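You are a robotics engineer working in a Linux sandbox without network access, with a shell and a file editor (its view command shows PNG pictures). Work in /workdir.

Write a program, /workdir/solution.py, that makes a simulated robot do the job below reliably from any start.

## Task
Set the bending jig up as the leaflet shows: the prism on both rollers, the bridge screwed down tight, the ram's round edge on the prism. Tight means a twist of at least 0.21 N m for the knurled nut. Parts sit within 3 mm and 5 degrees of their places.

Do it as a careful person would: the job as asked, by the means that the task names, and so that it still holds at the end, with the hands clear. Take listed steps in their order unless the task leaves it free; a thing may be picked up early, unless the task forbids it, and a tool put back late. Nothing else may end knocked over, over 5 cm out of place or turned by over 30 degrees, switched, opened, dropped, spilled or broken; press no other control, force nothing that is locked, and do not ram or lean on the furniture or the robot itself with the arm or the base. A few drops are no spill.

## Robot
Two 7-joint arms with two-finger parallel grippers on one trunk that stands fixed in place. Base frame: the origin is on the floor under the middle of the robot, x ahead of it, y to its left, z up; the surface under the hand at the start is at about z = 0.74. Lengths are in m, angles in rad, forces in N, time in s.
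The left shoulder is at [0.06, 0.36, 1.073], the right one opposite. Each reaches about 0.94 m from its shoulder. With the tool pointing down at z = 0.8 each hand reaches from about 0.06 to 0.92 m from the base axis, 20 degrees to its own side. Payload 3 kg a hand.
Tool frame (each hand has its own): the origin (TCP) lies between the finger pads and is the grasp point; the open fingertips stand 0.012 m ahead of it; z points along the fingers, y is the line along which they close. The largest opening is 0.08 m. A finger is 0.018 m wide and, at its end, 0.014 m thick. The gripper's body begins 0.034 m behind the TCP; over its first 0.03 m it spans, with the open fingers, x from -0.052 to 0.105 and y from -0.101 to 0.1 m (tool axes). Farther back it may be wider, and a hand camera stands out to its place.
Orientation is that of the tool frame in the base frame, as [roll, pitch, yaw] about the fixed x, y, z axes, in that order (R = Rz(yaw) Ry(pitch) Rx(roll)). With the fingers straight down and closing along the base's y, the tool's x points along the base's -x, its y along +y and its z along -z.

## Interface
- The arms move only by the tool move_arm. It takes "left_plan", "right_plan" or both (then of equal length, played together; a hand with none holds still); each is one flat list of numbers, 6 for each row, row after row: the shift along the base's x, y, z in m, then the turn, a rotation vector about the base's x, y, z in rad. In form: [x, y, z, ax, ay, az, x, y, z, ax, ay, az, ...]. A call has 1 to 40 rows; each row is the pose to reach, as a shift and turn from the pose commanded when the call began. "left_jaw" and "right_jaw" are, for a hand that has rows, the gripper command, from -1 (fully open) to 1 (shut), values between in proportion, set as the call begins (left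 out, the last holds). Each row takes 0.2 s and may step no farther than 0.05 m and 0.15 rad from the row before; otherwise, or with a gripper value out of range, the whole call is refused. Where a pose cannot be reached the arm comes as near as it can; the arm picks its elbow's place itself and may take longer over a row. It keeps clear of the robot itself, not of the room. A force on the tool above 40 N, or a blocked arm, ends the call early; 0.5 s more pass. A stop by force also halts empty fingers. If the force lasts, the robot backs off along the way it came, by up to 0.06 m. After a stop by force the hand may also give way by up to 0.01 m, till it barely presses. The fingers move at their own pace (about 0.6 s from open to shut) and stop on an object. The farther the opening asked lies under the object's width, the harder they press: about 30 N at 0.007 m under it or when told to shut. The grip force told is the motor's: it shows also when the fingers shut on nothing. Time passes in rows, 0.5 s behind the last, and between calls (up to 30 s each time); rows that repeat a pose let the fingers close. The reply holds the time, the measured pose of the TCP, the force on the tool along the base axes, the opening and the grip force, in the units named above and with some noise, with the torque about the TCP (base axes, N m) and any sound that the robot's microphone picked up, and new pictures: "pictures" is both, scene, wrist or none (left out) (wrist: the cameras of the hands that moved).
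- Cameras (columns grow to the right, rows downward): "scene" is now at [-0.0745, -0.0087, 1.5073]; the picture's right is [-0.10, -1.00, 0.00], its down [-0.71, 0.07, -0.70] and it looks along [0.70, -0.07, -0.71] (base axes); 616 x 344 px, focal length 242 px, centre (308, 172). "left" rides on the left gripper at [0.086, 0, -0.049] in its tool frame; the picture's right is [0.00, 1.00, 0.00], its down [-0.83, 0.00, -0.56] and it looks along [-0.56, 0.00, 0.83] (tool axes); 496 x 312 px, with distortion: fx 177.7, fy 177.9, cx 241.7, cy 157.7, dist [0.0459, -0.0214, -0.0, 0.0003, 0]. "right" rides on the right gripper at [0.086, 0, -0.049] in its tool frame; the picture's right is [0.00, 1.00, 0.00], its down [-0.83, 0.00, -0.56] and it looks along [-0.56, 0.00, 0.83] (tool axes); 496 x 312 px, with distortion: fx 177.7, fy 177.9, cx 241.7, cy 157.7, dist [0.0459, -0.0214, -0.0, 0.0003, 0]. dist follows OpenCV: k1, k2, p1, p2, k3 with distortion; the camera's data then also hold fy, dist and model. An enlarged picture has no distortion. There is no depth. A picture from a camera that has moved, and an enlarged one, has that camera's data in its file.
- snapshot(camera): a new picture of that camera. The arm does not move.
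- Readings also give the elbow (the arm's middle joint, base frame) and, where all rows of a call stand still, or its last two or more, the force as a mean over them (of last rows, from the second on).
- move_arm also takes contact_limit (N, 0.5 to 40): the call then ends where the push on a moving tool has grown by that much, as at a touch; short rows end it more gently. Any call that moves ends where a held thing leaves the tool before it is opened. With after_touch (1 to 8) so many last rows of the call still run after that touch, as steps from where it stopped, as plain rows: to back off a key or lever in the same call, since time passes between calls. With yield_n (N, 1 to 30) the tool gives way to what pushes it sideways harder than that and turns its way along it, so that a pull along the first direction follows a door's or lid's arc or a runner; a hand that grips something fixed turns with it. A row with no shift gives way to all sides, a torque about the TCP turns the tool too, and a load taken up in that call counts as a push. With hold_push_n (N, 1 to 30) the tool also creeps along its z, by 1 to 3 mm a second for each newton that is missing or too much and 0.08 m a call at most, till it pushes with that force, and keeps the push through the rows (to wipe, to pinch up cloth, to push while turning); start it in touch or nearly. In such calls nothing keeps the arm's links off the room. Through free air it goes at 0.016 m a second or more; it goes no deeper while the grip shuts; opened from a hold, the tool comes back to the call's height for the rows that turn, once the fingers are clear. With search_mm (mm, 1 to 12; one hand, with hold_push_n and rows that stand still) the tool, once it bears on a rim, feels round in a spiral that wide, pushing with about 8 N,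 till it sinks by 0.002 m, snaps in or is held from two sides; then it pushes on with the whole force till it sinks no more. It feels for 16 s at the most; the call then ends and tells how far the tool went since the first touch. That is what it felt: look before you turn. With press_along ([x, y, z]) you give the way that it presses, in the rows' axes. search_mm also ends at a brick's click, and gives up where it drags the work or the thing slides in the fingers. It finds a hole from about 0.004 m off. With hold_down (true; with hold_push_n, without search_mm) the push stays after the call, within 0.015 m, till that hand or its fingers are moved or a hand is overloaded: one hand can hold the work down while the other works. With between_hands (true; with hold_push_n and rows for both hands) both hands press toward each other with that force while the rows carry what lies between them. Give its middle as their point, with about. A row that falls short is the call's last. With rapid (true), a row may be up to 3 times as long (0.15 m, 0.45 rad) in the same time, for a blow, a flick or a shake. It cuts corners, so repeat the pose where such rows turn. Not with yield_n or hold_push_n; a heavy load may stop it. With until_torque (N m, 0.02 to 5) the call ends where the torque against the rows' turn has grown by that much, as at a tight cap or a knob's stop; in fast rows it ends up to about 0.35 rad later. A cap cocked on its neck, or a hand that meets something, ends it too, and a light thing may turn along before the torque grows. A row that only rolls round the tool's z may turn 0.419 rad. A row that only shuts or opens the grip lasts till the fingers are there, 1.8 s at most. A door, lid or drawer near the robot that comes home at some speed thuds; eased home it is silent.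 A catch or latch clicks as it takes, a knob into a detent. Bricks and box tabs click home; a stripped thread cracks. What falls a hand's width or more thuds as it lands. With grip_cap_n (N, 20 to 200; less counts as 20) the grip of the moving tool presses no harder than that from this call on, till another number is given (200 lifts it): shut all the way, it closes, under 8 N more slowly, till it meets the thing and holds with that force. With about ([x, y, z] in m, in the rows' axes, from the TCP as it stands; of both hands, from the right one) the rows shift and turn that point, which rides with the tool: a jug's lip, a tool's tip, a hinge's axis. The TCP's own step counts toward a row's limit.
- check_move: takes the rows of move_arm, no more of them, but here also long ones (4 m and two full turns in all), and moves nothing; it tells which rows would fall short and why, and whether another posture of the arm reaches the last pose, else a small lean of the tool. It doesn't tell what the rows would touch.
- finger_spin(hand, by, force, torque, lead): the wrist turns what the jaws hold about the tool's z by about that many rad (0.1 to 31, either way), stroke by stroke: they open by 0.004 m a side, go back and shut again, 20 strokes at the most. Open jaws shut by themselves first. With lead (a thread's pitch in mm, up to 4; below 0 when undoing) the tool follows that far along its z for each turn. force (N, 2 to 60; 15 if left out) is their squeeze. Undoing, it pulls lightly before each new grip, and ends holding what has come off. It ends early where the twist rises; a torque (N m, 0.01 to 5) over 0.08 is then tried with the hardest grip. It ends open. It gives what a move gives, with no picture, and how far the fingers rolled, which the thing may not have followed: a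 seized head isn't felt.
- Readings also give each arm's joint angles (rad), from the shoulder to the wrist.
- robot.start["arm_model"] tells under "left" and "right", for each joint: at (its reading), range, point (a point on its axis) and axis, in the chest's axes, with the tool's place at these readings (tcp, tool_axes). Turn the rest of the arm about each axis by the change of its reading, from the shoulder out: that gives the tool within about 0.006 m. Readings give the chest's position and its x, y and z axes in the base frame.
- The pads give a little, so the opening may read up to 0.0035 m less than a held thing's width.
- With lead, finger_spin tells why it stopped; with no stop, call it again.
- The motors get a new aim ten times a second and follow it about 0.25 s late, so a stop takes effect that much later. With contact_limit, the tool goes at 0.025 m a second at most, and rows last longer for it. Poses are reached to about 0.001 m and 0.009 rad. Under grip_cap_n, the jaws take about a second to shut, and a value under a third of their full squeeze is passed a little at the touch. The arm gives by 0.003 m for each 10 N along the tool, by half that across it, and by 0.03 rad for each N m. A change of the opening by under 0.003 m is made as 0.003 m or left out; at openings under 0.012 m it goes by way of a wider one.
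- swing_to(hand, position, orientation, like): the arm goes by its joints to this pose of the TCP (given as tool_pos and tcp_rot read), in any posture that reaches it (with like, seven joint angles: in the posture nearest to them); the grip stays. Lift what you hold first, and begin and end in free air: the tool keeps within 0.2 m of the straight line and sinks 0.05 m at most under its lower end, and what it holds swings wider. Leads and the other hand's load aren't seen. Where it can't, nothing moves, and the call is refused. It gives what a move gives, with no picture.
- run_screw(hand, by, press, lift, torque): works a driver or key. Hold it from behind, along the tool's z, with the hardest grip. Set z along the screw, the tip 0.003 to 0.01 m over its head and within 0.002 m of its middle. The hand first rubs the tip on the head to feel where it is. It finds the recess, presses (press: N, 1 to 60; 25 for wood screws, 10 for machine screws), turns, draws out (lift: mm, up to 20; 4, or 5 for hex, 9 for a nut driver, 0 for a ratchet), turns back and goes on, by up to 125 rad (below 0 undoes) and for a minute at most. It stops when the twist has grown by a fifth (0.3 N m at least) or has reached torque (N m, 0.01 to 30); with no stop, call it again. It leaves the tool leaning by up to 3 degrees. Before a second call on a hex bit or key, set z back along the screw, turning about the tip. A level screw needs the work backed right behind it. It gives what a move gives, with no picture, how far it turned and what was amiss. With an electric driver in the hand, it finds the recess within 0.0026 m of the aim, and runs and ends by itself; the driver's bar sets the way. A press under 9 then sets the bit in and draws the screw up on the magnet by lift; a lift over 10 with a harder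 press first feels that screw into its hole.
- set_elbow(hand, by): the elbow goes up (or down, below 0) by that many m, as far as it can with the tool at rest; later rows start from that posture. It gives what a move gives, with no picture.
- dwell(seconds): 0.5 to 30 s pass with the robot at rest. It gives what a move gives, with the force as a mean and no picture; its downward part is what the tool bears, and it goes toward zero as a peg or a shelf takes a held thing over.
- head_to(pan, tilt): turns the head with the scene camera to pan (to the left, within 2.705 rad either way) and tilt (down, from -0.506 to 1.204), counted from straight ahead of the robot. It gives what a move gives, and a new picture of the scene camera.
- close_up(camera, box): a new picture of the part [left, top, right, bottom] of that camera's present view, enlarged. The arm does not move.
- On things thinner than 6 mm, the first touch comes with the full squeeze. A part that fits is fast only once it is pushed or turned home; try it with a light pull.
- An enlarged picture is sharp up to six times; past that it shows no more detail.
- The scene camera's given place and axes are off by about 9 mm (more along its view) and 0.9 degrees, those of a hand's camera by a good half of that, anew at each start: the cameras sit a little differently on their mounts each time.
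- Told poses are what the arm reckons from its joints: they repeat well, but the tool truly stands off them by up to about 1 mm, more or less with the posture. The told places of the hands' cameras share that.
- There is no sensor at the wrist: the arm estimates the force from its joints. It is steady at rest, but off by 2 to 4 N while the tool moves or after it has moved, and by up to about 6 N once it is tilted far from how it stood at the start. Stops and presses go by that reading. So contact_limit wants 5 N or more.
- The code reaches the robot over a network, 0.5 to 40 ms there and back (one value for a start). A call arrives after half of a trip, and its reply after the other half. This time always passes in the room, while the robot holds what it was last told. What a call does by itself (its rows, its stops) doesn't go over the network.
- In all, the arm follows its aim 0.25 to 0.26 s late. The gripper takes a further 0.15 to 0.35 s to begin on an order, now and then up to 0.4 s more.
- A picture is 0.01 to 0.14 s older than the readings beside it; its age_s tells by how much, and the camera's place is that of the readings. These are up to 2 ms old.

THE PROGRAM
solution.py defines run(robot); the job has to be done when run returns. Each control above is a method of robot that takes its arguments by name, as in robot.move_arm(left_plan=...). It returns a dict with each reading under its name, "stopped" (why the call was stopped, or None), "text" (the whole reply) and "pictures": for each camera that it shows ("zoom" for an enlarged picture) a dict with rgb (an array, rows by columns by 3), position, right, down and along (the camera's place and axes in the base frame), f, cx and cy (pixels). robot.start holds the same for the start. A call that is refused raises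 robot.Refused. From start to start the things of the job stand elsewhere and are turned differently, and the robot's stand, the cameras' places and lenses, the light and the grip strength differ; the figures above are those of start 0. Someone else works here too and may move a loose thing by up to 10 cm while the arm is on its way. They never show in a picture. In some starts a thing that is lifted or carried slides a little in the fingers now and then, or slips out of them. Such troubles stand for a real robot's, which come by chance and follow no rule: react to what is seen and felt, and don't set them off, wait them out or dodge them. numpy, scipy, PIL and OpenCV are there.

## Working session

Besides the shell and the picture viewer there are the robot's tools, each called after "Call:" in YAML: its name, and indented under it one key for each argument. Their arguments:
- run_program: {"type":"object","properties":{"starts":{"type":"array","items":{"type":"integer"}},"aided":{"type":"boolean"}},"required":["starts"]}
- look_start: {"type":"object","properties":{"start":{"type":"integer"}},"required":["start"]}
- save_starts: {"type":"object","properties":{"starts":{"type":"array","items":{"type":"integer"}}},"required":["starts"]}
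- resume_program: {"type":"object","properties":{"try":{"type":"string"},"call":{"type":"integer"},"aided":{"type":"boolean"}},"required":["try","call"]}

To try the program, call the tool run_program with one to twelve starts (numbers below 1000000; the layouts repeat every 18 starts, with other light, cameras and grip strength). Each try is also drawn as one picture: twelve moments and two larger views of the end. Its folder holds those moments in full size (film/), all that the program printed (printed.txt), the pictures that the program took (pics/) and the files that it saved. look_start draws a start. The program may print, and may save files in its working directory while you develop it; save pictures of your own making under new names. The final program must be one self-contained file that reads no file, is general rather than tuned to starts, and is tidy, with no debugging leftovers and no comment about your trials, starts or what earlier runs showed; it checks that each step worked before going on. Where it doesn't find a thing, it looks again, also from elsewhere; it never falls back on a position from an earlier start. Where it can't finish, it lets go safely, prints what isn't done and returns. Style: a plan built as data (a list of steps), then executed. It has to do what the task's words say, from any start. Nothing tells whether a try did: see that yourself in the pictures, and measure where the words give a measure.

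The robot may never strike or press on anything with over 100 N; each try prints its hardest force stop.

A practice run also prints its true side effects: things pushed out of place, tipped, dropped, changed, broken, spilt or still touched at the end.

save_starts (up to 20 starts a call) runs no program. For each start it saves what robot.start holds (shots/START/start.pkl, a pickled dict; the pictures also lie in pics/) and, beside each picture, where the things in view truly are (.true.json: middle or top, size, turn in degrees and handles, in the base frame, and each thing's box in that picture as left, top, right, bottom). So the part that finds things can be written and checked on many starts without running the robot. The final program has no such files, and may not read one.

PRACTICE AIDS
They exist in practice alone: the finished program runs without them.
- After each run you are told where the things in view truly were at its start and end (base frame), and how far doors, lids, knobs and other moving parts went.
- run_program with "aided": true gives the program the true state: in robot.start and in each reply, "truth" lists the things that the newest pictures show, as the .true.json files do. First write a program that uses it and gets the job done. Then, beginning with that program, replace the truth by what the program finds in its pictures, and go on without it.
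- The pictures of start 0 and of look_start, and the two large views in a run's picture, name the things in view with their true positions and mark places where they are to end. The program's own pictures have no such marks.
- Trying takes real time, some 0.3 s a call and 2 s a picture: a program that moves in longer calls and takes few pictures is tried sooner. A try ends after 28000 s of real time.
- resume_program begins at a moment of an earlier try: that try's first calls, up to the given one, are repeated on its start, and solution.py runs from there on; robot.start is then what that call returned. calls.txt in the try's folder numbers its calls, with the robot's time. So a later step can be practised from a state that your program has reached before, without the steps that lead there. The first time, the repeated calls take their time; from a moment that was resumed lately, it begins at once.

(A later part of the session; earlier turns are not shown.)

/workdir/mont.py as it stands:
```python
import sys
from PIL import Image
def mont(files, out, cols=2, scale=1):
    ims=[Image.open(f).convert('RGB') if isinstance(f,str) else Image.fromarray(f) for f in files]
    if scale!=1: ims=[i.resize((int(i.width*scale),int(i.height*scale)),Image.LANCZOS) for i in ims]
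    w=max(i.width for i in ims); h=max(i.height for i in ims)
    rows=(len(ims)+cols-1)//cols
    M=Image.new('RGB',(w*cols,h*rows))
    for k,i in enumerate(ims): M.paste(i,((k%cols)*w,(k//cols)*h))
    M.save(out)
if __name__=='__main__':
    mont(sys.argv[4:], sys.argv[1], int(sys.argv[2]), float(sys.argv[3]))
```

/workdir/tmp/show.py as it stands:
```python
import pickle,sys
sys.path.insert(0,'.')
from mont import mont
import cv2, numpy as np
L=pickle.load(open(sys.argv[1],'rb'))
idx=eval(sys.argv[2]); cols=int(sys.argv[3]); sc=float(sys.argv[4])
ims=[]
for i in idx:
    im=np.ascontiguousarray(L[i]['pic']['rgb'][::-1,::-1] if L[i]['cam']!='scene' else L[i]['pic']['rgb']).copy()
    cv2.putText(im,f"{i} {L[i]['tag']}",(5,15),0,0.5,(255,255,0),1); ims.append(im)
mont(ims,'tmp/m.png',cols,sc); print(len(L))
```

View /workdir/tmp/m.png

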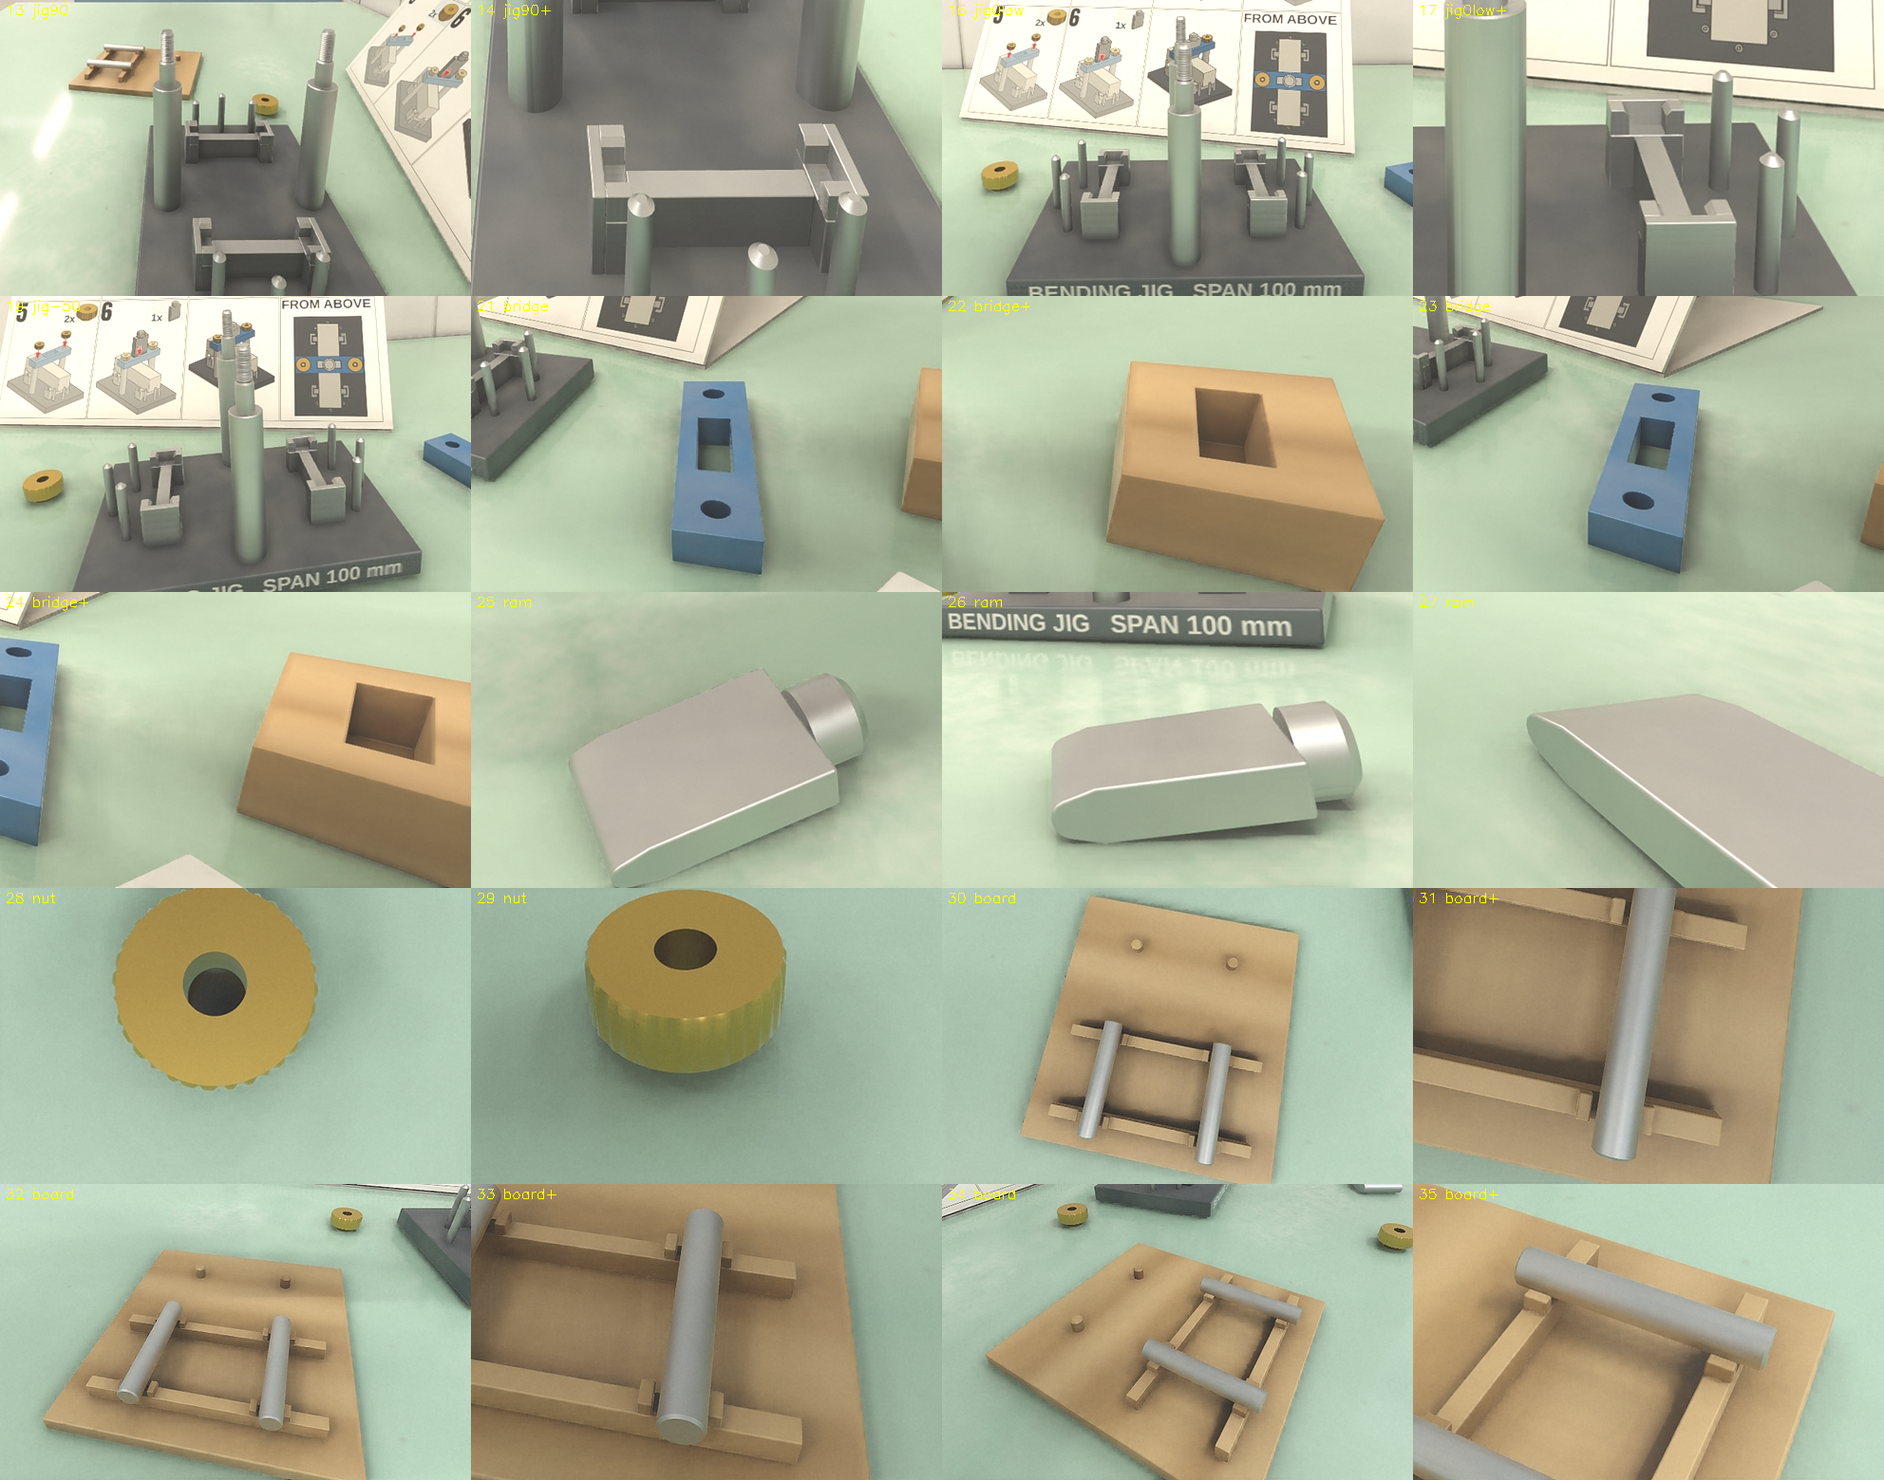

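```bash
cd /workdir; ls -l --time-style=full-iso runs/004_start0/ runs/003_start0 | awk '{print $7,$9}'; ls -l --time-style=full-iso runs/004_start0/pics | awk '{print $7,$9}' | sed -n '2p;8p;20p;$p'
mkdir -p src; cat > tmp/kin.py <<'EOF'
import pickle,numpy as np
from scipy.spatial.transform import Rotation as Rot
st=pickle.load(open('shots/0/start.pkl','rb'))
def fk(m,q):
    T=np.eye(4)
    for a,p,d in zip(m['axis'],m['point'],np.array(q)-m['at']):
        a=np.array(a)/np.linalg.norm(a);R=Rot.from_rotvec(a*d).as_matrix();M=np.eye(4);M[:3,:3]=R;M[:3,3]=p-R@np.array(p);T=T@M
    return T[:3,:3]@m['tcp']+T[:3,3]+[0,0,1.073], T[:3,:3]@np.array(m['tool_axes']).T
m=st['arm_model']
print(fk(m['right'],[0.946, 0.185, -0.396, 2.04, 0.093, 0.932, 2.068]))
print(fk(m['left'],[-0.745, 0.063, 0.813, 2.337, 1.115, 1.065, -2.238]))
print(fk(m['right'],[0]*7),fk(m['left'],[0]*7))
for s in (8,12):
    s2=pickle.load(open(f'shots/{s}/start.pkl','rb'))
    print(s2['left_joint angles'],s2['left_tool_pos'],s2['left_tcp_rot'],fk(m['left'],s2['left_joint angles'])[0])
EOF
python3 tmp/kin.py; python3 tmp/show.py runs/004_start0/log.pkl "range(36,45)" 3 1.1
```

```text
 
 
00:00:00.000000000 calls.txt
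09:54:10.005069588 film
00:00:00.000000000 film.png
09:54:03.705069322 log.pkl
09:54:03.683775836 pics
09:54:02.377069266 printed.txt
09:53:23.430332475 solution.py
 
 
 
00:00:00.000000000 calls.txt
09:56:58.933076713 film
00:00:00.000000000 film.png
09:56:53.605076488 log.pkl
09:56:53.561748072 pics
09:56:51.921076417 printed.txt
09:55:26.344318610 solution.py
00:00:00.000000000 000_left.json
00:00:00.000000000 005_zoom.json
00:00:00.000000000 012_zoom.json
00:00:00.000000000 082_zoom.png
(array([ 0.54999412, -0.04901821,  0.99989075]), array([[-0.0035889 ,  0.99999347, -0.00118869],
       [ 0.9999888 ,  0.00359286,  0.00345052],
       [ 0.00345488, -0.00117508, -0.99999395]]))
(array([0.54929261, 0.19902433, 0.99948158]), array([[-2.64796187e-03,  9.99997921e-01,  9.19177206e-04],
       [ 5.79822414e-01,  2.28476376e-03, -8.14740189e-01],
       [-8.14740853e-01, -1.62418409e-03, -5.79825628e-01]]))
(array([-0.02802595, -0.3599392 ,  1.97993463]), array([[ 1.00000120e+00, -7.91272231e-05, -1.12047445e-04],
       [ 7.90250207e-05,  1.00000060e+00,  6.80231274e-05],
       [ 1.11932137e-04, -6.92419929e-05,  1.00000060e+00]])) (array([-0.02815652,  0.36005205,  1.9800014 ]), array([[ 1.00000184e+00, -9.74748530e-05, -1.24037411e-04],
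       [ 9.75780981e-05,  1.00000184e+00,  1.05723636e-04],
       [ 1.24597313e-04, -1.06305913e-04,  1.00000008e+00]]))
[-0.867, -0.274, 0.017, 2.592, 0.007, 0.824, -0.853] [0.3372, 0.6752, 0.9921] [3.141, 0.0, 3.142] [0.3369599  0.6752617  0.99209427]
[0.099, -0.157, 0.061, 2.243, 0.01, 1.056, 0.154] [0.5484, 0.28, 1.0735] [3.142, 0.0, -3.141] [0.54829364 0.28016652 1.07349231]
45
```

View /workdir/tmp/m.png

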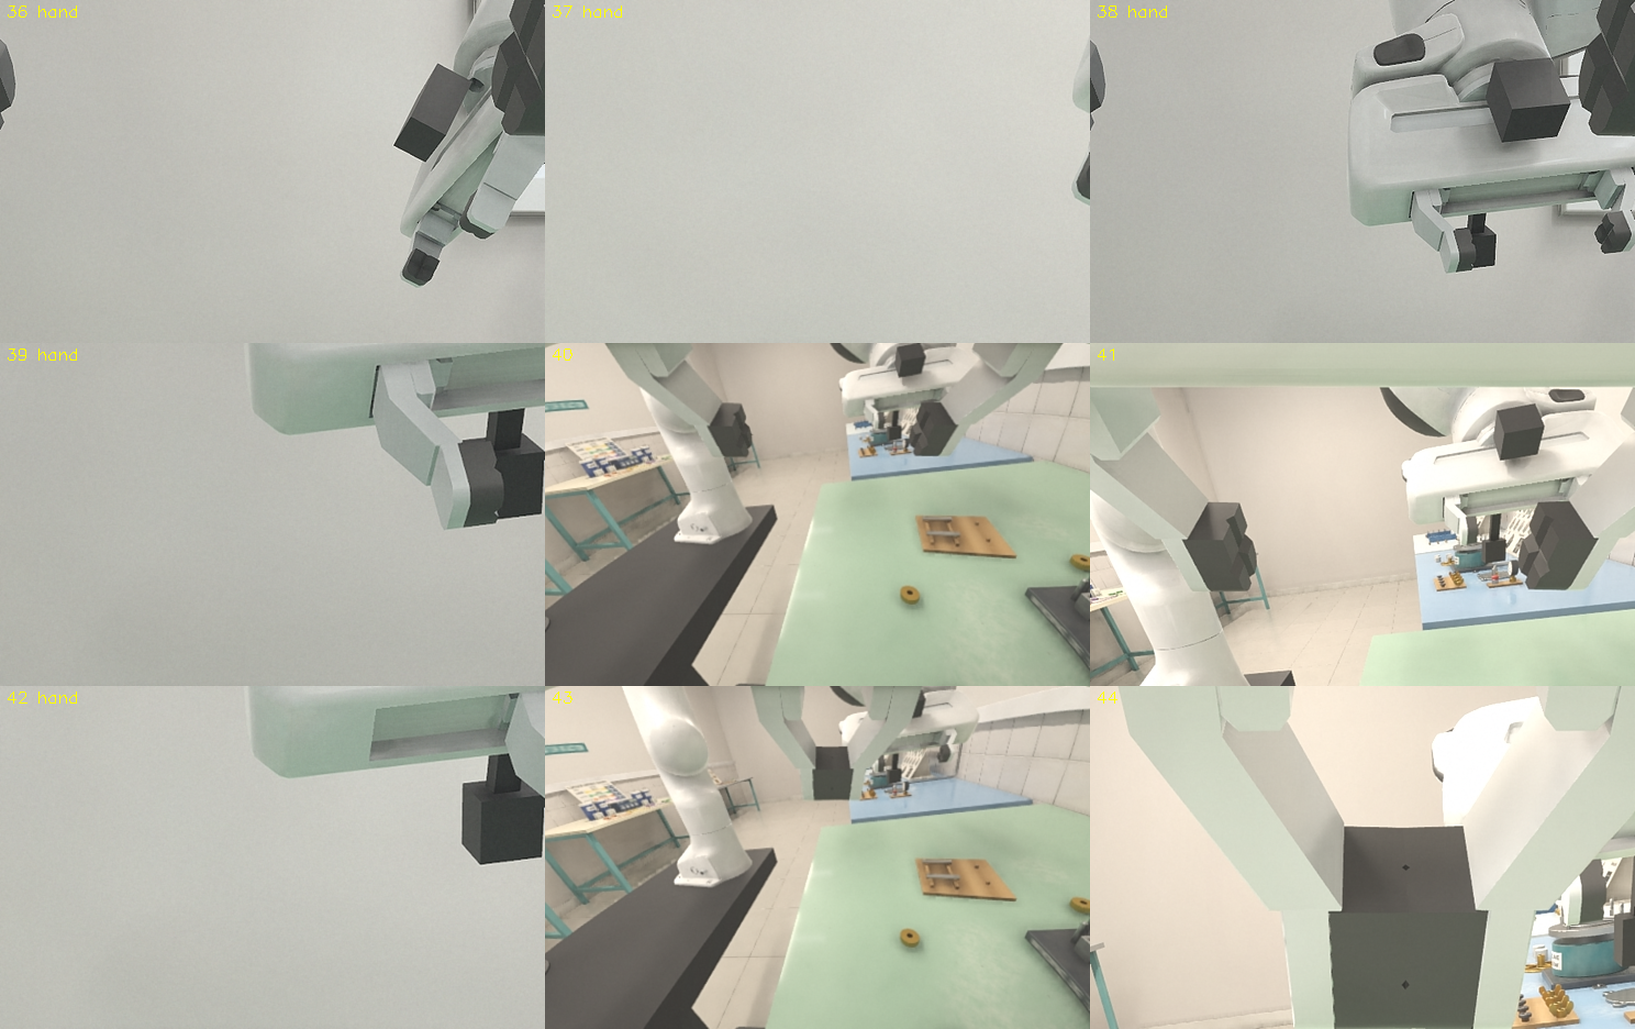

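```bash
cd /workdir; cat > src/a_geom.py <<'EOF'
import itertools

import cv2
import numpy as np
from scipy.spatial import ConvexHull
from scipy.spatial.transform import Rotation

HANDS = ("left", "right")
X, Y, Z = np.eye(3)
deg = np.radians


# ---------------------------------------------------------------- frames

def frame(p=(0, 0, 0), R=None):
    T = np.eye(4)
    T[:3, 3] = p
    if R is not None:
        T[:3, :3] = R
    return T


def rot(vector):
    return cv2.Rodrigues(np.asarray(vector, float))[0]


def rotvec(R):
    return Rotation.from_matrix(R[:3, :3]).as_rotvec()


def turn(axis, angle):
    return frame(R=rot(np.multiply(axis, angle)))


def shift(x=0.0, y=0.0, z=0.0):
    return frame((x, y, z))


def twist(v):
    return frame(v[:3], rot(v[3:]))


def inv(T):
    return frame(-T[:3, :3].T @ T[:3, 3], T[:3, :3].T)


def apply(T, points):
    return np.asarray(points, float) @ T[:3, :3].T + T[:3, 3]


def unit(v):
    return v / np.maximum(np.linalg.norm(v, axis=-1, keepdims=True), 1e-12)


def heading(v):
    return np.arctan2(v[1], v[0])


def angle_between(a, b):
    return np.arccos(np.clip(unit(a) @ unit(b), -1, 1))


def apart(A, B):
    """Distance and angle between two frames."""
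    return np.linalg.norm(A[:3, 3] - B[:3, 3]), np.linalg.norm(rotvec(A[:3, :3] @ B[:3, :3].T))


def between(A, B, s):
    w = rotvec(B[:3, :3] @ A[:3, :3].T)
    return frame(A[:3, 3] + s * (B[:3, 3] - A[:3, 3]), rot(s * w) @ A[:3, :3])


# ---------------------------------------------------------------- shapes

def ring(radius, z, n=16):
    a = np.arange(n) * 2 * np.pi / n
    return np.c_[radius * np.cos(a), radius * np.sin(a), np.full(n, z)]


def corners(xs, ys, zs):
    return np.array(list(itertools.product(xs, ys, zs)), float)


class Shape:
    """Convex solids, which hide and collide, and the lines that a camera sees of them."""

    def __init__(self):
        self.solids, self.lines, self.circles, self.cones = [], [], [], []
        self._planes = self._skin = None

    def solid(self, points, drawn=True):
        hull = ConvexHull(points)
        _, first, face = np.unique(np.round(hull.equations, 5) + 0.0, axis=0, return_index=True,
                                   return_inverse=True)
        self.solids.append((hull.equations[first], hull.points[hull.simplices]))
        for i, (corner, others) in enumerate(zip(hull.simplices, hull.neighbors)):
            for k, j in enumerate(others):
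                if drawn and j > i and hull.equations[i, :3] @ hull.equations[j, :3] < 0.9:
                    self.lines.append(hull.points[np.delete(corner, k)])
        return self

    def box(self, xs, ys, zs, drawn=True):
        return self.solid(corners(xs, ys, zs), drawn)

    def round(self, profile, at=np.eye(4), drawn=True, rims=None):
        """A convex solid of revolution about the z of `at`, from (radius, z) pairs."""
        self.solid(apply(at, np.vstack([ring(r, z) for r, z in profile])), False)
        if drawn:
            self.circles += [(at, r, z) for i, (r, z) in enumerate(profile) if rims is None or i in rims]
            self.cones += [(at, a[0], a[1], b[1]) for a, b in zip(profile, profile[1:]) if a[0] == b[0]]
        return self

    def circle(self, radius, z, at=np.eye(4)):
        self.circles.append((at, radius, z))
        return self

    def polyline(self, points):
        self.lines += [np.array(pair, float) for pair in zip(points, points[1:])]
        return self

    @property
    def vertices(self):
        return np.unique(np.vstack([t.reshape(-1, 3) for _, t in self.solids]), axis=0)

    @property
    def planes(self):
        if self._planes is None:
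            sizes = [len(p) for p, _ in self.solids]
            self._planes = np.vstack([p for p, _ in self.solids]), np.cumsum([0] + sizes[:-1])
        return self._planes

    def skin(self, step=0.004):
        """Points all over the surface."""
        if self._skin is None:
            points = []
            for a, b, c in np.vstack([t for _, t in self.solids]):
                a, b, c = max(((a, b, c), (b, c, a), (c, a, b)), key=lambda t: -np.linalg.norm(t[1] - t[2]))
                nu, nv = (int(np.linalg.norm(d) / step * 1.5) + 2 for d in (b - a, c - b))
                u, v = np.mgrid[0:1:nu * 1j, 0:1:nv * 1j].reshape(2, -1, 1)
                points.append(a + u * (b - a) + u * v * (c - b))
            points = np.vstack(points)
            self._skin = points[np.unique(np.round(points / step), axis=0, return_index=True)[1]]
        return self._skin

    def distance(self, points):
        """A lower bound of each point's distance; below zero inside."""
        planes, starts = self.planes
        return np.maximum.reduceat(points @ planes[:, :3].T + planes[:, 3], starts, axis=1).min(axis=1)

    def hides(self, eye, points, inset=0.0004):
        """Which points have a solid between them and the eye."""
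        planes, starts = self.planes
        near = planes[:, :3] @ eye + planes[:, 3] + inset
        far = points @ planes[:, :3].T + planes[:, 3] + inset
        t = near / np.where(near == far, 1e-12, near - far)
        enter = np.where(near > 0, np.where(far > 0, 2.0, t), 0.0)
        leave = np.where((near <= 0) & (far > 0), t, 1.0)
        return (np.maximum.reduceat(enter, starts, axis=1) < np.minimum.reduceat(leave, starts, axis=1)).any(axis=1)

    def outline(self, eye, step):
        """Points and directions of the lines that are seen from the eye."""
        lines, points, ways = list(self.lines), [], []
        for at, r, z0, z1 in self.cones:
            e = apply(inv(at), eye)
            spread = np.arccos(min(1.0, r / max(np.hypot(e[0], e[1]), 1e-9)))
            for a in (heading(e) - spread, heading(e) + spread):
                lines.append(apply(at, [[r * np.cos(a), r * np.sin(a), z] for z in (z0, z1)]))
        for a, b in lines:
            n = int(np.linalg.norm(b - a) / step)
            points.append(a + (b - a) * (np.arange(n)[:, None] + 0.5) / max(n, 1))
            ways.append(np.tile(unit(b - a), (n, 1)))
        for at, r, z in self.circles:
            rim = ring(r, z, max(6, int(2 * np.pi * r / step)))
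            points.append(apply(at, rim))
            ways.append(unit(np.cross(Z, rim)) @ at[:3, :3].T)
        points, ways = np.vstack(points), np.vstack(ways)
        seen = ~self.hides(eye, points) if self.solids else np.ones(len(points), bool)
        return points[seen], ways[seen]


# ---------------------------------------------------------------- pictures

class Mount:
    """How a camera truly sits, against its told place."""

    def __init__(self):
        self.pose = np.eye(4)


class View:
    """A picture with its camera's geometry."""

    def __init__(self, picture, mount, tool=None):
        self.rgb = np.asarray(picture["rgb"])
        self.smooth = cv2.GaussianBlur(self.rgb.astype(np.float32), (0, 0), 0.7)
        axes = np.column_stack([picture[k] for k in ("right", "down", "along")])
        self.told = frame(picture["position"], Rotation.from_matrix(axes).as_matrix())
        self.mount, self.tool = mount, tool
        self.focal = np.array([picture["f"], picture.get("fy", picture["f"])])
        self.centre = np.array([picture["cx"], picture["cy"]]) - 0.5
        self.dist = picture.get("dist", (0.0, 0.0))[:2]
        self.size = np.array(self.rgb.shape[1::-1])

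    @property
    def pose(self):
        return self.told @ self.mount.pose

    def project(self, points):
        q = apply(inv(self.pose), points)
        xy = q[..., :2] / np.maximum(q[..., 2:], 1e-3)
        r2 = np.minimum((xy ** 2).sum(axis=-1, keepdims=True), 3.0)
        return xy * (1 + self.dist[0] * r2 + self.dist[1] * r2 ** 2) * self.focal + self.centre

    def rays(self, pixels):
        bent = xy = (np.asarray(pixels, float) - self.centre) / self.focal
        for _ in range(6):
            r2 = np.minimum((xy ** 2).sum(axis=-1, keepdims=True), 3.0)
            xy = bent / (1 + self.dist[0] * r2 + self.dist[1] * r2 ** 2)
        return np.concatenate([xy, np.ones_like(xy[..., :1])], axis=-1) @ self.pose[:3, :3].T

    def on_level(self, pixels, z):
        rays, eye = self.rays(pixels), self.pose[:3, 3]
        return eye + rays * (z - eye[2]) / np.minimum(rays[..., 2:], -1e-3)

    def inside(self, pixels, border=2):
        return ((pixels > border) & (pixels < self.size - 1 - border)).all(axis=-1)

    def pixel_size(self, point):
        return max(apply(inv(self.pose), point)[2], 0.03) / self.focal[0]

    def sample(self, pixels, image=None):
        flat = pixels.astype(np.float32).reshape(len(pixels), -1, 2)
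        image = self.smooth if image is None else image
        values = cv2.remap(image, flat, None, cv2.INTER_LINEAR, borderMode=cv2.BORDER_REPLICATE)
        return values.reshape(pixels.shape[:-1] + image.shape[2:])


class Thing:
    def __init__(self, kind, shape, pose):
        self.kind, self.shape, self.pose = kind, shape, pose

    @property
    def place(self):
        return self.pose[:3, 3]

    def hides(self, eye, points, inset=-0.001):
        back = inv(self.pose)
        return self.shape.hides(apply(back, eye), apply(back, points), inset)


class Edges:
    """A thing's lines in a view, and the picture's steps of colour across them."""

    def __init__(self, view, thing, reach, screens=(), spacing=5):
        self.view, self.thing = view, thing
        eye = view.pose[:3, 3]
        self.scale = view.pixel_size(thing.place)
        points, ways = thing.shape.outline(apply(inv(thing.pose), eye), spacing * self.scale)
        world = apply(thing.pose, points)
        pixels = view.project(world)
        along = view.project(apply(thing.pose, points + 1e-4 * ways)) - pixels
        keep = view.inside(pixels, 3) & (np.linalg.norm(along, axis=1) > 0.25e-4 / self.scale)
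        for screen in screens:
            if screen is not thing and keep.any():
                keep[keep] = ~screen.hides(eye, world[keep])
        self.points, self.pixels, along = points[keep], pixels[keep], unit(along[keep])
        self.normals = along[:, ::-1] * (1, -1)
        self.reach = int(np.clip(reach / self.scale, 3, 120))
        self.steps = np.zeros((0, 2 * self.reach + 1))
        if keep.any():
            across = np.arange(-self.reach - 1, self.reach + 2)[None, :, None] * self.normals[:, None]
            colour = sum(view.sample(self.pixels[:, None] + across + k * along[:, None]) for k in (-1.5, 0, 1.5)) / 3
            light = 40 + colour.mean(axis=2)
            change = np.linalg.norm(colour[:, 2:] - colour[:, :-2], axis=2) / light[:, 1:-1]
            self.steps = change / (change + 0.1)

    def offsets(self):
        """How far each line has moved across itself since the picture was sampled, in pixels."""
        moved = self.view.project(apply(self.thing.pose, self.points)) - self.pixels
        return (moved * self.normals).sum(axis=1)

    def nearest(self, offsets, width):
        """The likeliest step near each offset, and its weight."""
        s = self.steps
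        peak = (s[:, 1:-1] >= s[:, :-2]) & (s[:, 1:-1] > s[:, 2:]) & (s[:, 1:-1] > 0.25)
        bend = np.minimum(s[:, :-2] - 2 * s[:, 1:-1] + s[:, 2:], -1e-6)
        where = np.arange(1 - self.reach, self.reach) + np.clip(0.5 * (s[:, :-2] - s[:, 2:]) / bend, -0.5, 0.5)
        weight = peak * s[:, 1:-1] ** 2 / (1 + ((where - offsets[:, None]) / width) ** 2) ** 2
        best = np.arange(len(s)), weight.argmax(axis=1)
        return where[best], weight[best]

    def support(self):
        """The share of the lines that the picture bears out."""
        if not len(self.points):
            return 0.0
        offsets, width = self.offsets(), max(1.2, 0.0005 / self.scale)
        where, weight = self.nearest(offsets, width)
        return float(np.mean((weight > 0) & (np.abs(where - offsets) < width)))


class Freedom:
    """Ways in which a pose may change: twists in the frame `about`, scaled to what is expected."""

    def __init__(self, owner, spread, about=None):
        self.owner, self.first = owner, owner.pose.copy()
        self.about = self.first if about is None else about
        self.twists = np.diag(np.asarray(spread, float))[np.flatnonzero(spread)]
        self.value = np.zeros(len(self.twists))

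    def set(self, value):
        self.value = np.array(value, float)
        self.owner.pose = self.about @ twist(self.value @ self.twists) @ inv(self.about) @ self.first


def slopes(edges, freedoms):
    """The offsets of all lines, and how they change with each freedom."""
    base, columns = np.concatenate([e.offsets() for e in edges]), []
    for freedom in freedoms:
        value = freedom.value
        for step in 0.01 * np.eye(len(value)):
            freedom.set(value + step)
            columns.append((np.concatenate([e.offsets() for e in edges]) - base) / 0.01)
        freedom.set(value)
    return base, np.column_stack(columns)


def fit(pairs, freedoms, widths=(0.002, 0.001, 0.0005, 0.0003)):
    """Moves the poses till the lines of each (view, thing, screens) lie on the picture's; gives their support."""
    for width in widths:
        edges = [Edges(view, thing, 3 * width, screens) for view, thing, screens in pairs]
        used = [e for e in edges if len(e.points)]
        for _ in range(4 if used else 0):
            base, J = slopes(used, freedoms)
            parts = np.split(base, np.cumsum([len(e.points) for e in used])[:-1])
            found = [e.nearest(o, max(0.8, width / e.scale)) for e, o in zip(used, parts)]
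            where, weight = (np.concatenate(v) for v in zip(*found))
            value = np.concatenate([f.value for f in freedoms])
            JW = J.T * weight * 0.1
            value += np.linalg.solve(JW @ J + np.eye(len(value)), JW @ (where - base) - value)
            for f, v in zip(freedoms, np.split(value, np.cumsum([len(f.value) for f in freedoms])[:-1])):
                f.set(v)
    return [e.support() for e in edges]


def sweep(view, thing, freedom, screens=(), counts=15):
    """Tries a grid of values within a freedom's spread and takes the one that the picture bears out best."""
    size = np.abs(thing.shape.vertices).max()
    reach = sum(np.linalg.norm(t[:3]) + size * np.linalg.norm(t[3:]) for t in freedom.twists) * 0.8
    edges = Edges(view, thing, reach, screens)
    if len(edges.points) < 8:
        return
    _, J = slopes([edges], [freedom])
    counts = np.broadcast_to(counts, len(freedom.value))
    grid = np.array(list(itertools.product(*(np.linspace(-1, 1, n) for n in counts))))
    blur = max(1, int(np.max(np.abs(J).mean(axis=0) / counts)))
    steps = cv2.blur(cv2.dilate(edges.steps, np.ones((1, 2 * blur + 1))), (3, 1))
    index = np.clip(np.rint(grid @ J.T).astype(int) + edges.reach, 0, 2 * edges.reach)
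    score = steps[np.arange(len(steps)), index].mean(axis=1) - 0.01 * (grid ** 2).sum(axis=1)
    freedom.set(freedom.value + grid[score.argmax()])
EOF
cat > dev.py <<'EOF'
import pickle,glob,sys,json
import numpy as np, cv2
from mont import mont
def load(*names):
    g={}
    for n in names or sorted(glob.glob('/workdir/src/[a-y]_*.py')):
        exec(compile(open(n).read(),n,'exec'),g)
    return g
def overlay(G,view,things,scale=2,screens=(),flip=True,col=(255,0,0),text=''):
    im=cv2.resize(view.rgb,None,fx=scale,fy=scale,interpolation=cv2.INTER_CUBIC)
    for t in things:
        e=G['Edges'](view,t,0.001,screens,spacing=3)
        for p in e.pixels:
            q=((p+0.5)*scale-0.5)
            im[int(round(q[1])),int(round(q[0]))]=col
            if scale>=1.5: cv2.circle(im,(int(q[0]*16),int(q[1]*16)),10,col,-1,cv2.LINE_AA,4)
    if flip: im=np.ascontiguousarray(im[::-1,::-1])
    cv2.putText(im,text,(5,15),0,0.5,(255,255,0),1)
    return im
EOF
cat > tmp/tri.py <<'EOF'
import sys; sys.path.insert(0,'.')
from dev import *
G=load('src/a_geom.py'); globals().update(G)
L=pickle.load(open('runs/004_start0/log.pkl','rb'))
M={h:Mount() for h in HANDS}
V=[View(l['pic'],M[l['cam']]) for l in L]
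def tri(obs):
    A=np.zeros((3,3));b=np.zeros(3)
    for i,(u,v) in obs:
        d=unit(V[i].rays([495-u,311-v])); P=np.eye(3)-np.outer(d,d); A+=P;b+=P@V[i].pose[:3,3]
    return np.linalg.solve(A,b)-[0.758,-0.01,0.74]
a=lambda x,y,c,r:((x-620*c)/1.25,(y-390*r)/1.25)
b=lambda x,y,c,r:((x-471*c)/.95,(y-296*r)/.95)
print('stud top near',tri([(0,a(322,205,0,0)),(5,a(1562,667,2,1)),(8,a(1475,887,2,2)),(13,b(166,32,0,0))]))
print('shoulder near',tri([(0,a(320,257,0,0)),(8,a(1473,957,2,2)),(13,b(166,86,0,0))]))
print('plate corner',tri([(0,a(165,147,0,0)),(5,a(1387,511,2,1)),(8,a(1543,892,2,2)),(13,b(288,125,0,0))]))
print('pin far right',tri([(1,a(1050,80,1,0)),(6,a(425,878,0,2)),(9,a(527,1393,0,3)),(14,b(852,202,1,0))]))
print('pin end right',tri([(1,a(1139,184,1,0)),(6,a(500,980,0,2)),(9,a(495,1528,0,3)),(14,b(763,253,1,0))]))
print('saddle far outer corner',tri([(1,a(879,71,1,0)),(6,a(269,858,0,2)),(9,a(413,1266,0,3)),(14,b(833,125,1,0))]))
print('saddle far outer corner2',tri([(1,a(981,70,1,0)),(6,a(361,858,0,2)),(9,a(495,1348,0,3))]))
print('rib far corner',tri([(1,a(911,132,1,0)),(6,a(299,911,0,2)),(9,a(407,1337,0,3)),(14,b(805,170,1,0))]))
print('rib far corner2',tri([(1,a(948,132,1,0)),(6,a(330,911,0,2)),(9,a(432,1365,0,3)),(14,b(819,196,1,0))]))
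for s in range(4):
    st=pickle.load(open(f'shots/{s}/start.pkl','rb'))
    for h in HANDS:
        T=frame(st[h+'_tool_pos'],Rotation.from_euler('xyz',st[h+'_tcp_rot']).as_matrix())
        m=inv(T)@View(st['pictures'][h],Mount()).told
        print(h,np.round(m[:3,3],4),np.round(m[:3,2],4),np.round(m[:3,0],4))
EOF
python3 tmp/tri.py
```

```text
stud top near [-0.0485215  -0.00344708  0.13137428]
shoulder near [-0.0481114  -0.00334341  0.09528597]
plate corner [0.06647248 0.09568254 0.00301571]
pin far right [ 0.02329338 -0.07670311  0.04643657]
pin end right [-0.0009543  -0.08907749  0.04711629]
saddle far outer corner [ 0.03345871 -0.04351964  0.03436221]
saddle far outer corner2 [ 0.0320515  -0.065807    0.03448989]
rib far corner [ 0.02361411 -0.05115723  0.02651918]
rib far corner2 [ 0.02374875 -0.05878743  0.02666368]
left [ 0.0864 -0.0015 -0.0481] [-5.631e-01  4.000e-04  8.264e-01] [-3.e-04  1.e+00 -7.e-04]
right [ 0.0855  0.0004 -0.048 ] [-5.636e-01 -4.000e-04  8.261e-01] [-0.e+00  1.e+00  4.e-04]
left [ 0.087  -0.0006 -0.0478] [-0.5627 -0.0013  0.8267] [-7.0e-04  1.0e+00  1.1e-03]
right [ 0.0853  0.0003 -0.0483] [-0.5637 -0.0017  0.826 ] [-5.0e-04  1.0e+00  1.7e-03]
left [ 0.0867 -0.0003 -0.0483] [-0.5637  0.0012  0.826 ] [-1.0e-04  1.0e+00 -1.6e-03]
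right [ 0.0853  0.0001 -0.0485] [-0.563   0.0011  0.8264] [ 1.0e-04  1.0e+00 -1.3e-03]
left [ 0.0851  0.0009 -0.0481] [-0.5602  0.0017  0.8283] [-6.0e-04  1.0e+00 -2.5e-03]
right [ 0.0864  0.0001 -0.0482] [-0.561   0.001   0.8278] [-0.0011  1.     -0.0019]
```

```bash
cd /workdir; cat > tmp/jigfit.py <<'EOF'
import sys; sys.path.insert(0,'.')
from dev import *
G=load('src/a_geom.py'); globals().update(G)
from scipy.spatial import cKDTree
L=pickle.load(open('runs/004_start0/log.pkl','rb'))
M={h:Mount() for h in HANDS}
V=[View(l['pic'],M[l['cam']]) for l in L]
for i in [0,5,8,13,16,19,21,23,25,26,27,28,29,30,32,34,36]:
    l=L[i]; m=inv(frame(*l['poses'][l['cam']]))@V[i].told; print(l['cam'],np.round(m[:3,3],4),np.round(m[:3,2],4),np.round(m[:3,0],4))
D=dict(px=.095,py=.065,pz=.012,post=.047,pr=.009,sh=.104,sr=.005,sz=.12,tr=.004,top=.14,tc=.002,ttop=.003,span=.05,rib=.004,ribz=.035,sy0=.023,sy1=.031,sy2=.034,sx=.011,sin=.0055,stop=.043,pinx=.072,piny=.024,pine=.084,pinr=.003,pinz=.055,pinc=.002,pint=.0012)
def jig(d):
    g=type('g',(),d); s=Shape()
    s.box((-g.px,g.px),(-g.py,g.py),(0,g.pz))
    for k in(-1,1):
        at=shift(y=k*g.post)
        s.round([(g.pr,g.pz),(g.pr,g.sh)],at).round([(g.sr,g.sh),(g.sr,g.sz)],at).round([(g.tr,g.sz),(g.tr,g.top-g.tc),(g.ttop,g.top)],at,rims=(1,2))
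        x=k*g.span
        s.box((x-g.rib,x+g.rib),(-g.sy0,g.sy0),(g.pz,g.ribz))
        for j in(-1,1):
            s.box((x-g.sx,x+g.sx),(j*g.sy1,j*g.sy2),(g.pz,g.stop))
            s.box((x-g.sx,x+g.sx),(j*g.sy0,j*g.sy1),(g.pz,g.ribz))
            for i in(-1,1): s.box((x+i*g.sin,x+i*g.sx),(j*g.sy0,j*g.sy1),(g.ribz,g.stop))
        for p in((g.pinx,g.piny),(g.pinx,-g.piny),(g.pine,0)):
            s.round([(g.pinr,g.pz),(g.pinr,g.pinz-g.pinc),(g.pint,g.pinz)],shift(k*p[0],p[1]),rims=(0,1))
    return s
J=Thing('jig',jig(D),shift(0.758,-0.01,0.74)@turn(Z,-np.pi/2))
use=list(range(21))
F=[Freedom(M['right'],[.006]*3+[.012]*3),Freedom(J,[.001,.001,.0001,0,0,.002])]
print(np.round(fit([(V[i],J,()) for i in (0,5,8,13,16,19)],F,(.005,.004,.003,.002,.002,.001,.001)),2))
print(np.round(fit([(V[i],J,()) for i in use],F,(.001,.0005,.0005,.0003)),2))
print(np.round(M['right'].pose,4),np.round(J.pose,4))
# free dimensions
keys=[k for k in D if k not in('px','py','pint')]
for it in range(5):
    obs=[]
    for i in use:
        e=Edges(V[i],J,0.0015,spacing=4)
        if not len(e.points): continue
        w,wt=e.nearest(np.zeros(len(e.points)),max(.8,.0004/e.scale))
        obs.append((i,e,w,wt))
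    def res(shape):
        out=[]
        for i,e,w,wt in obs:
            eye=apply(inv(J.pose),V[i].pose[:3,3]); sol=shape.solids; shape.solids=[]
            P,T=shape.outline(eye,0.0004); shape.solids=sol
            T0=getattr(e,'T0',None)
            if T0 is None:
                e.T0=T[cKDTree(P).query(e.points)[1]]; T0=e.T0
            _,idx=cKDTree(P).query(e.points,k=6)
            idx=idx[np.arange(len(idx)),(np.abs((T[idx]*T0[:,None]).sum(2))>0.9).argmax(1)]
            q=P[idx]+T[idx]*((e.points-P[idx])*T[idx]).sum(1,keepdims=True)
            out.append(((V[i].project(apply(J.pose,q))-e.pixels)*e.normals).sum(1))
        return np.concatenate(out)
    r0=res(J.shape); Jm=np.column_stack([(res(jig({**D,k:D[k]+1e-4}))-r0)/1e-4 for k in keys])
    w=np.concatenate([o[2] for o in obs]); wt=np.concatenate([o[3] for o in obs])
    dx=np.linalg.solve((Jm.T*wt)@Jm+1e6*np.eye(len(keys)),(Jm.T*wt)@(w-r0))
    for k,v in zip(keys,dx): D[k]+=v
    J.shape=jig(D)
    s=fit([(V[i],J,()) for i in use],F,(.0004,.0003))
print({k:round(float(v)*1000,2) for k,v in D.items()}, np.round(s,2))
print(np.round(M['right'].pose,4),np.round(J.pose,4))
pickle.dump(M['right'].pose,open('tmp/mr0.pkl','wb'))
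mont([overlay(G,V[i],[J],1.8) for i in (1,10,14,17,4,13)],'tmp/m.png',2,1)
EOF
time python3 tmp/jigfit.py
```

```text
right [ 0.0857  0.0007 -0.0484] [-5.627e-01  6.000e-04  8.267e-01] [-2.e-04  1.e+00 -9.e-04]
right [ 0.0855  0.0004 -0.0485] [-5.618e-01  8.000e-04  8.273e-01] [ 2.e-04  1.e+00 -9.e-04]
right [ 0.0859 -0.0001 -0.0485] [-0.5628 -0.0013  0.8266] [-1.1e-03  1.0e+00  8.0e-04]
right [ 0.086  -0.0003 -0.0481] [-0.5634 -0.0016  0.8261] [-9.0e-04  1.0e+00  1.3e-03]
right [ 0.0861  0.0004 -0.0483] [-0.5625  0.      0.8268] [-0.e+00  1.e+00 -1.e-04]
right [ 0.086   0.0004 -0.0483] [-0.5629  0.0015  0.8265] [ 1.0e-04  1.0e+00 -1.7e-03]
right [ 0.086  -0.0002 -0.048 ] [-5.631e-01  4.000e-04  8.264e-01] [ 2.e-04  1.e+00 -3.e-04]
right [ 0.0855 -0.     -0.0482] [-5.624e-01 -1.000e-04  8.269e-01] [2.e-04 1.e+00 3.e-04]
right [ 0.0858  0.0006 -0.0484] [-5.632e-01  2.000e-04  8.263e-01] [-5.e-04  1.e+00 -5.e-04]
right [ 0.0862  0.0003 -0.0477] [-0.5633 -0.0011  0.8263] [-0.      1.      0.0013]
right [ 0.0862 -0.0005 -0.0484] [-0.5631 -0.0014  0.8264] [1.0e-04 1.0e+00 1.7e-03]
left [ 0.0859 -0.0011 -0.048 ] [-5.624e-01  8.000e-04  8.268e-01] [-0.001   1.     -0.0016]
left [ 0.0855 -0.0007 -0.048 ] [-5.627e-01 -7.000e-04  8.266e-01] [-7.e-04  1.e+00  3.e-04]
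left [ 0.0861 -0.0012 -0.0478] [-5.629e-01  8.000e-04  8.265e-01] [ 0.     1.    -0.001]
left [ 0.0864 -0.0012 -0.0482] [-0.5625 -0.      0.8268] [-1.3e-03  1.0e+00 -8.0e-04]
left [ 0.0856 -0.0005 -0.0478] [-5.619e-01 -6.000e-04  8.272e-01] [-5.e-04  1.e+00  4.e-04]
left [ 0.0859 -0.0006 -0.0476] [-0.5623 -0.0012  0.8269] [-8.e-04  1.e+00  9.e-04]
[0.68 0.6  0.6  0.59 0.6  0.59]
[0.68 0.62 0.64 0.6  0.67 0.6  0.52 0.56 0.61 0.41 0.51 0.54 0.56 0.55
 0.42 0.52 0.55 0.58 0.5  0.57 0.69]
[[ 0.9999 -0.01   -0.0034  0.0026]
 [ 0.01    0.9999 -0.0094  0.0082]
 [ 0.0035  0.0093  1.      0.004 ]
 [ 0.      0.      0.      1.    ]] [[ 3.00e-04  1.00e+00  0.00e+00  7.58e-01]
 [-1.00e+00  3.00e-04  0.00e+00 -1.09e-02]
 [ 0.00e+00  0.00e+00  1.00e+00  7.40e-01]
 [ 0.00e+00  0.00e+00  0.00e+00  1.00e+00]]
{'px': 95.0, 'py': 65.0, 'pz': 12.64, 'post': 47.39, 'pr': 8.86, 'sh': 104.01, 'sr': 4.92, 'sz': 120.17, 'tr': 3.95, 'top': 140.31, 'tc': 2.04, 'ttop': 3.09, 'span': 49.86, 'rib': 3.92, 'ribz': 34.3, 'sy0': 23.28, 'sy1': 31.3, 'sy2': 33.8, 'sx': 10.77, 'sin': 5.77, 'stop': 42.92, 'pinx': 71.91, 'piny': 23.97, 'pine': 83.89, 'pinr': 2.95, 'pinz': 54.67, 'pinc': 2.31, 'pint': 1.2} [0.7  0.67 0.71 0.65 0.72 0.64 0.56 0.63 0.65 0.47 0.65 0.66 0.66 0.65
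 0.48 0.69 0.63 0.58 0.55 0.62 0.75]
[[ 1.     -0.0087 -0.0041  0.003 ]
 [ 0.0087  0.9999 -0.0058  0.0074]
 [ 0.0041  0.0057  1.      0.0037]
 [ 0.      0.      0.      1.    ]] [[-4.000e-04  1.000e+00  0.000e+00  7.579e-01]
 [-1.000e+00 -4.000e-04  0.000e+00 -1.070e-02]
 [ 0.000e+00  0.000e+00  1.000e+00  7.400e-01]
 [ 0.000e+00  0.000e+00  0.000e+00  1.000e+00]]
real	0m58.877s
user	1m18.377s
sys	0m3.981s
```

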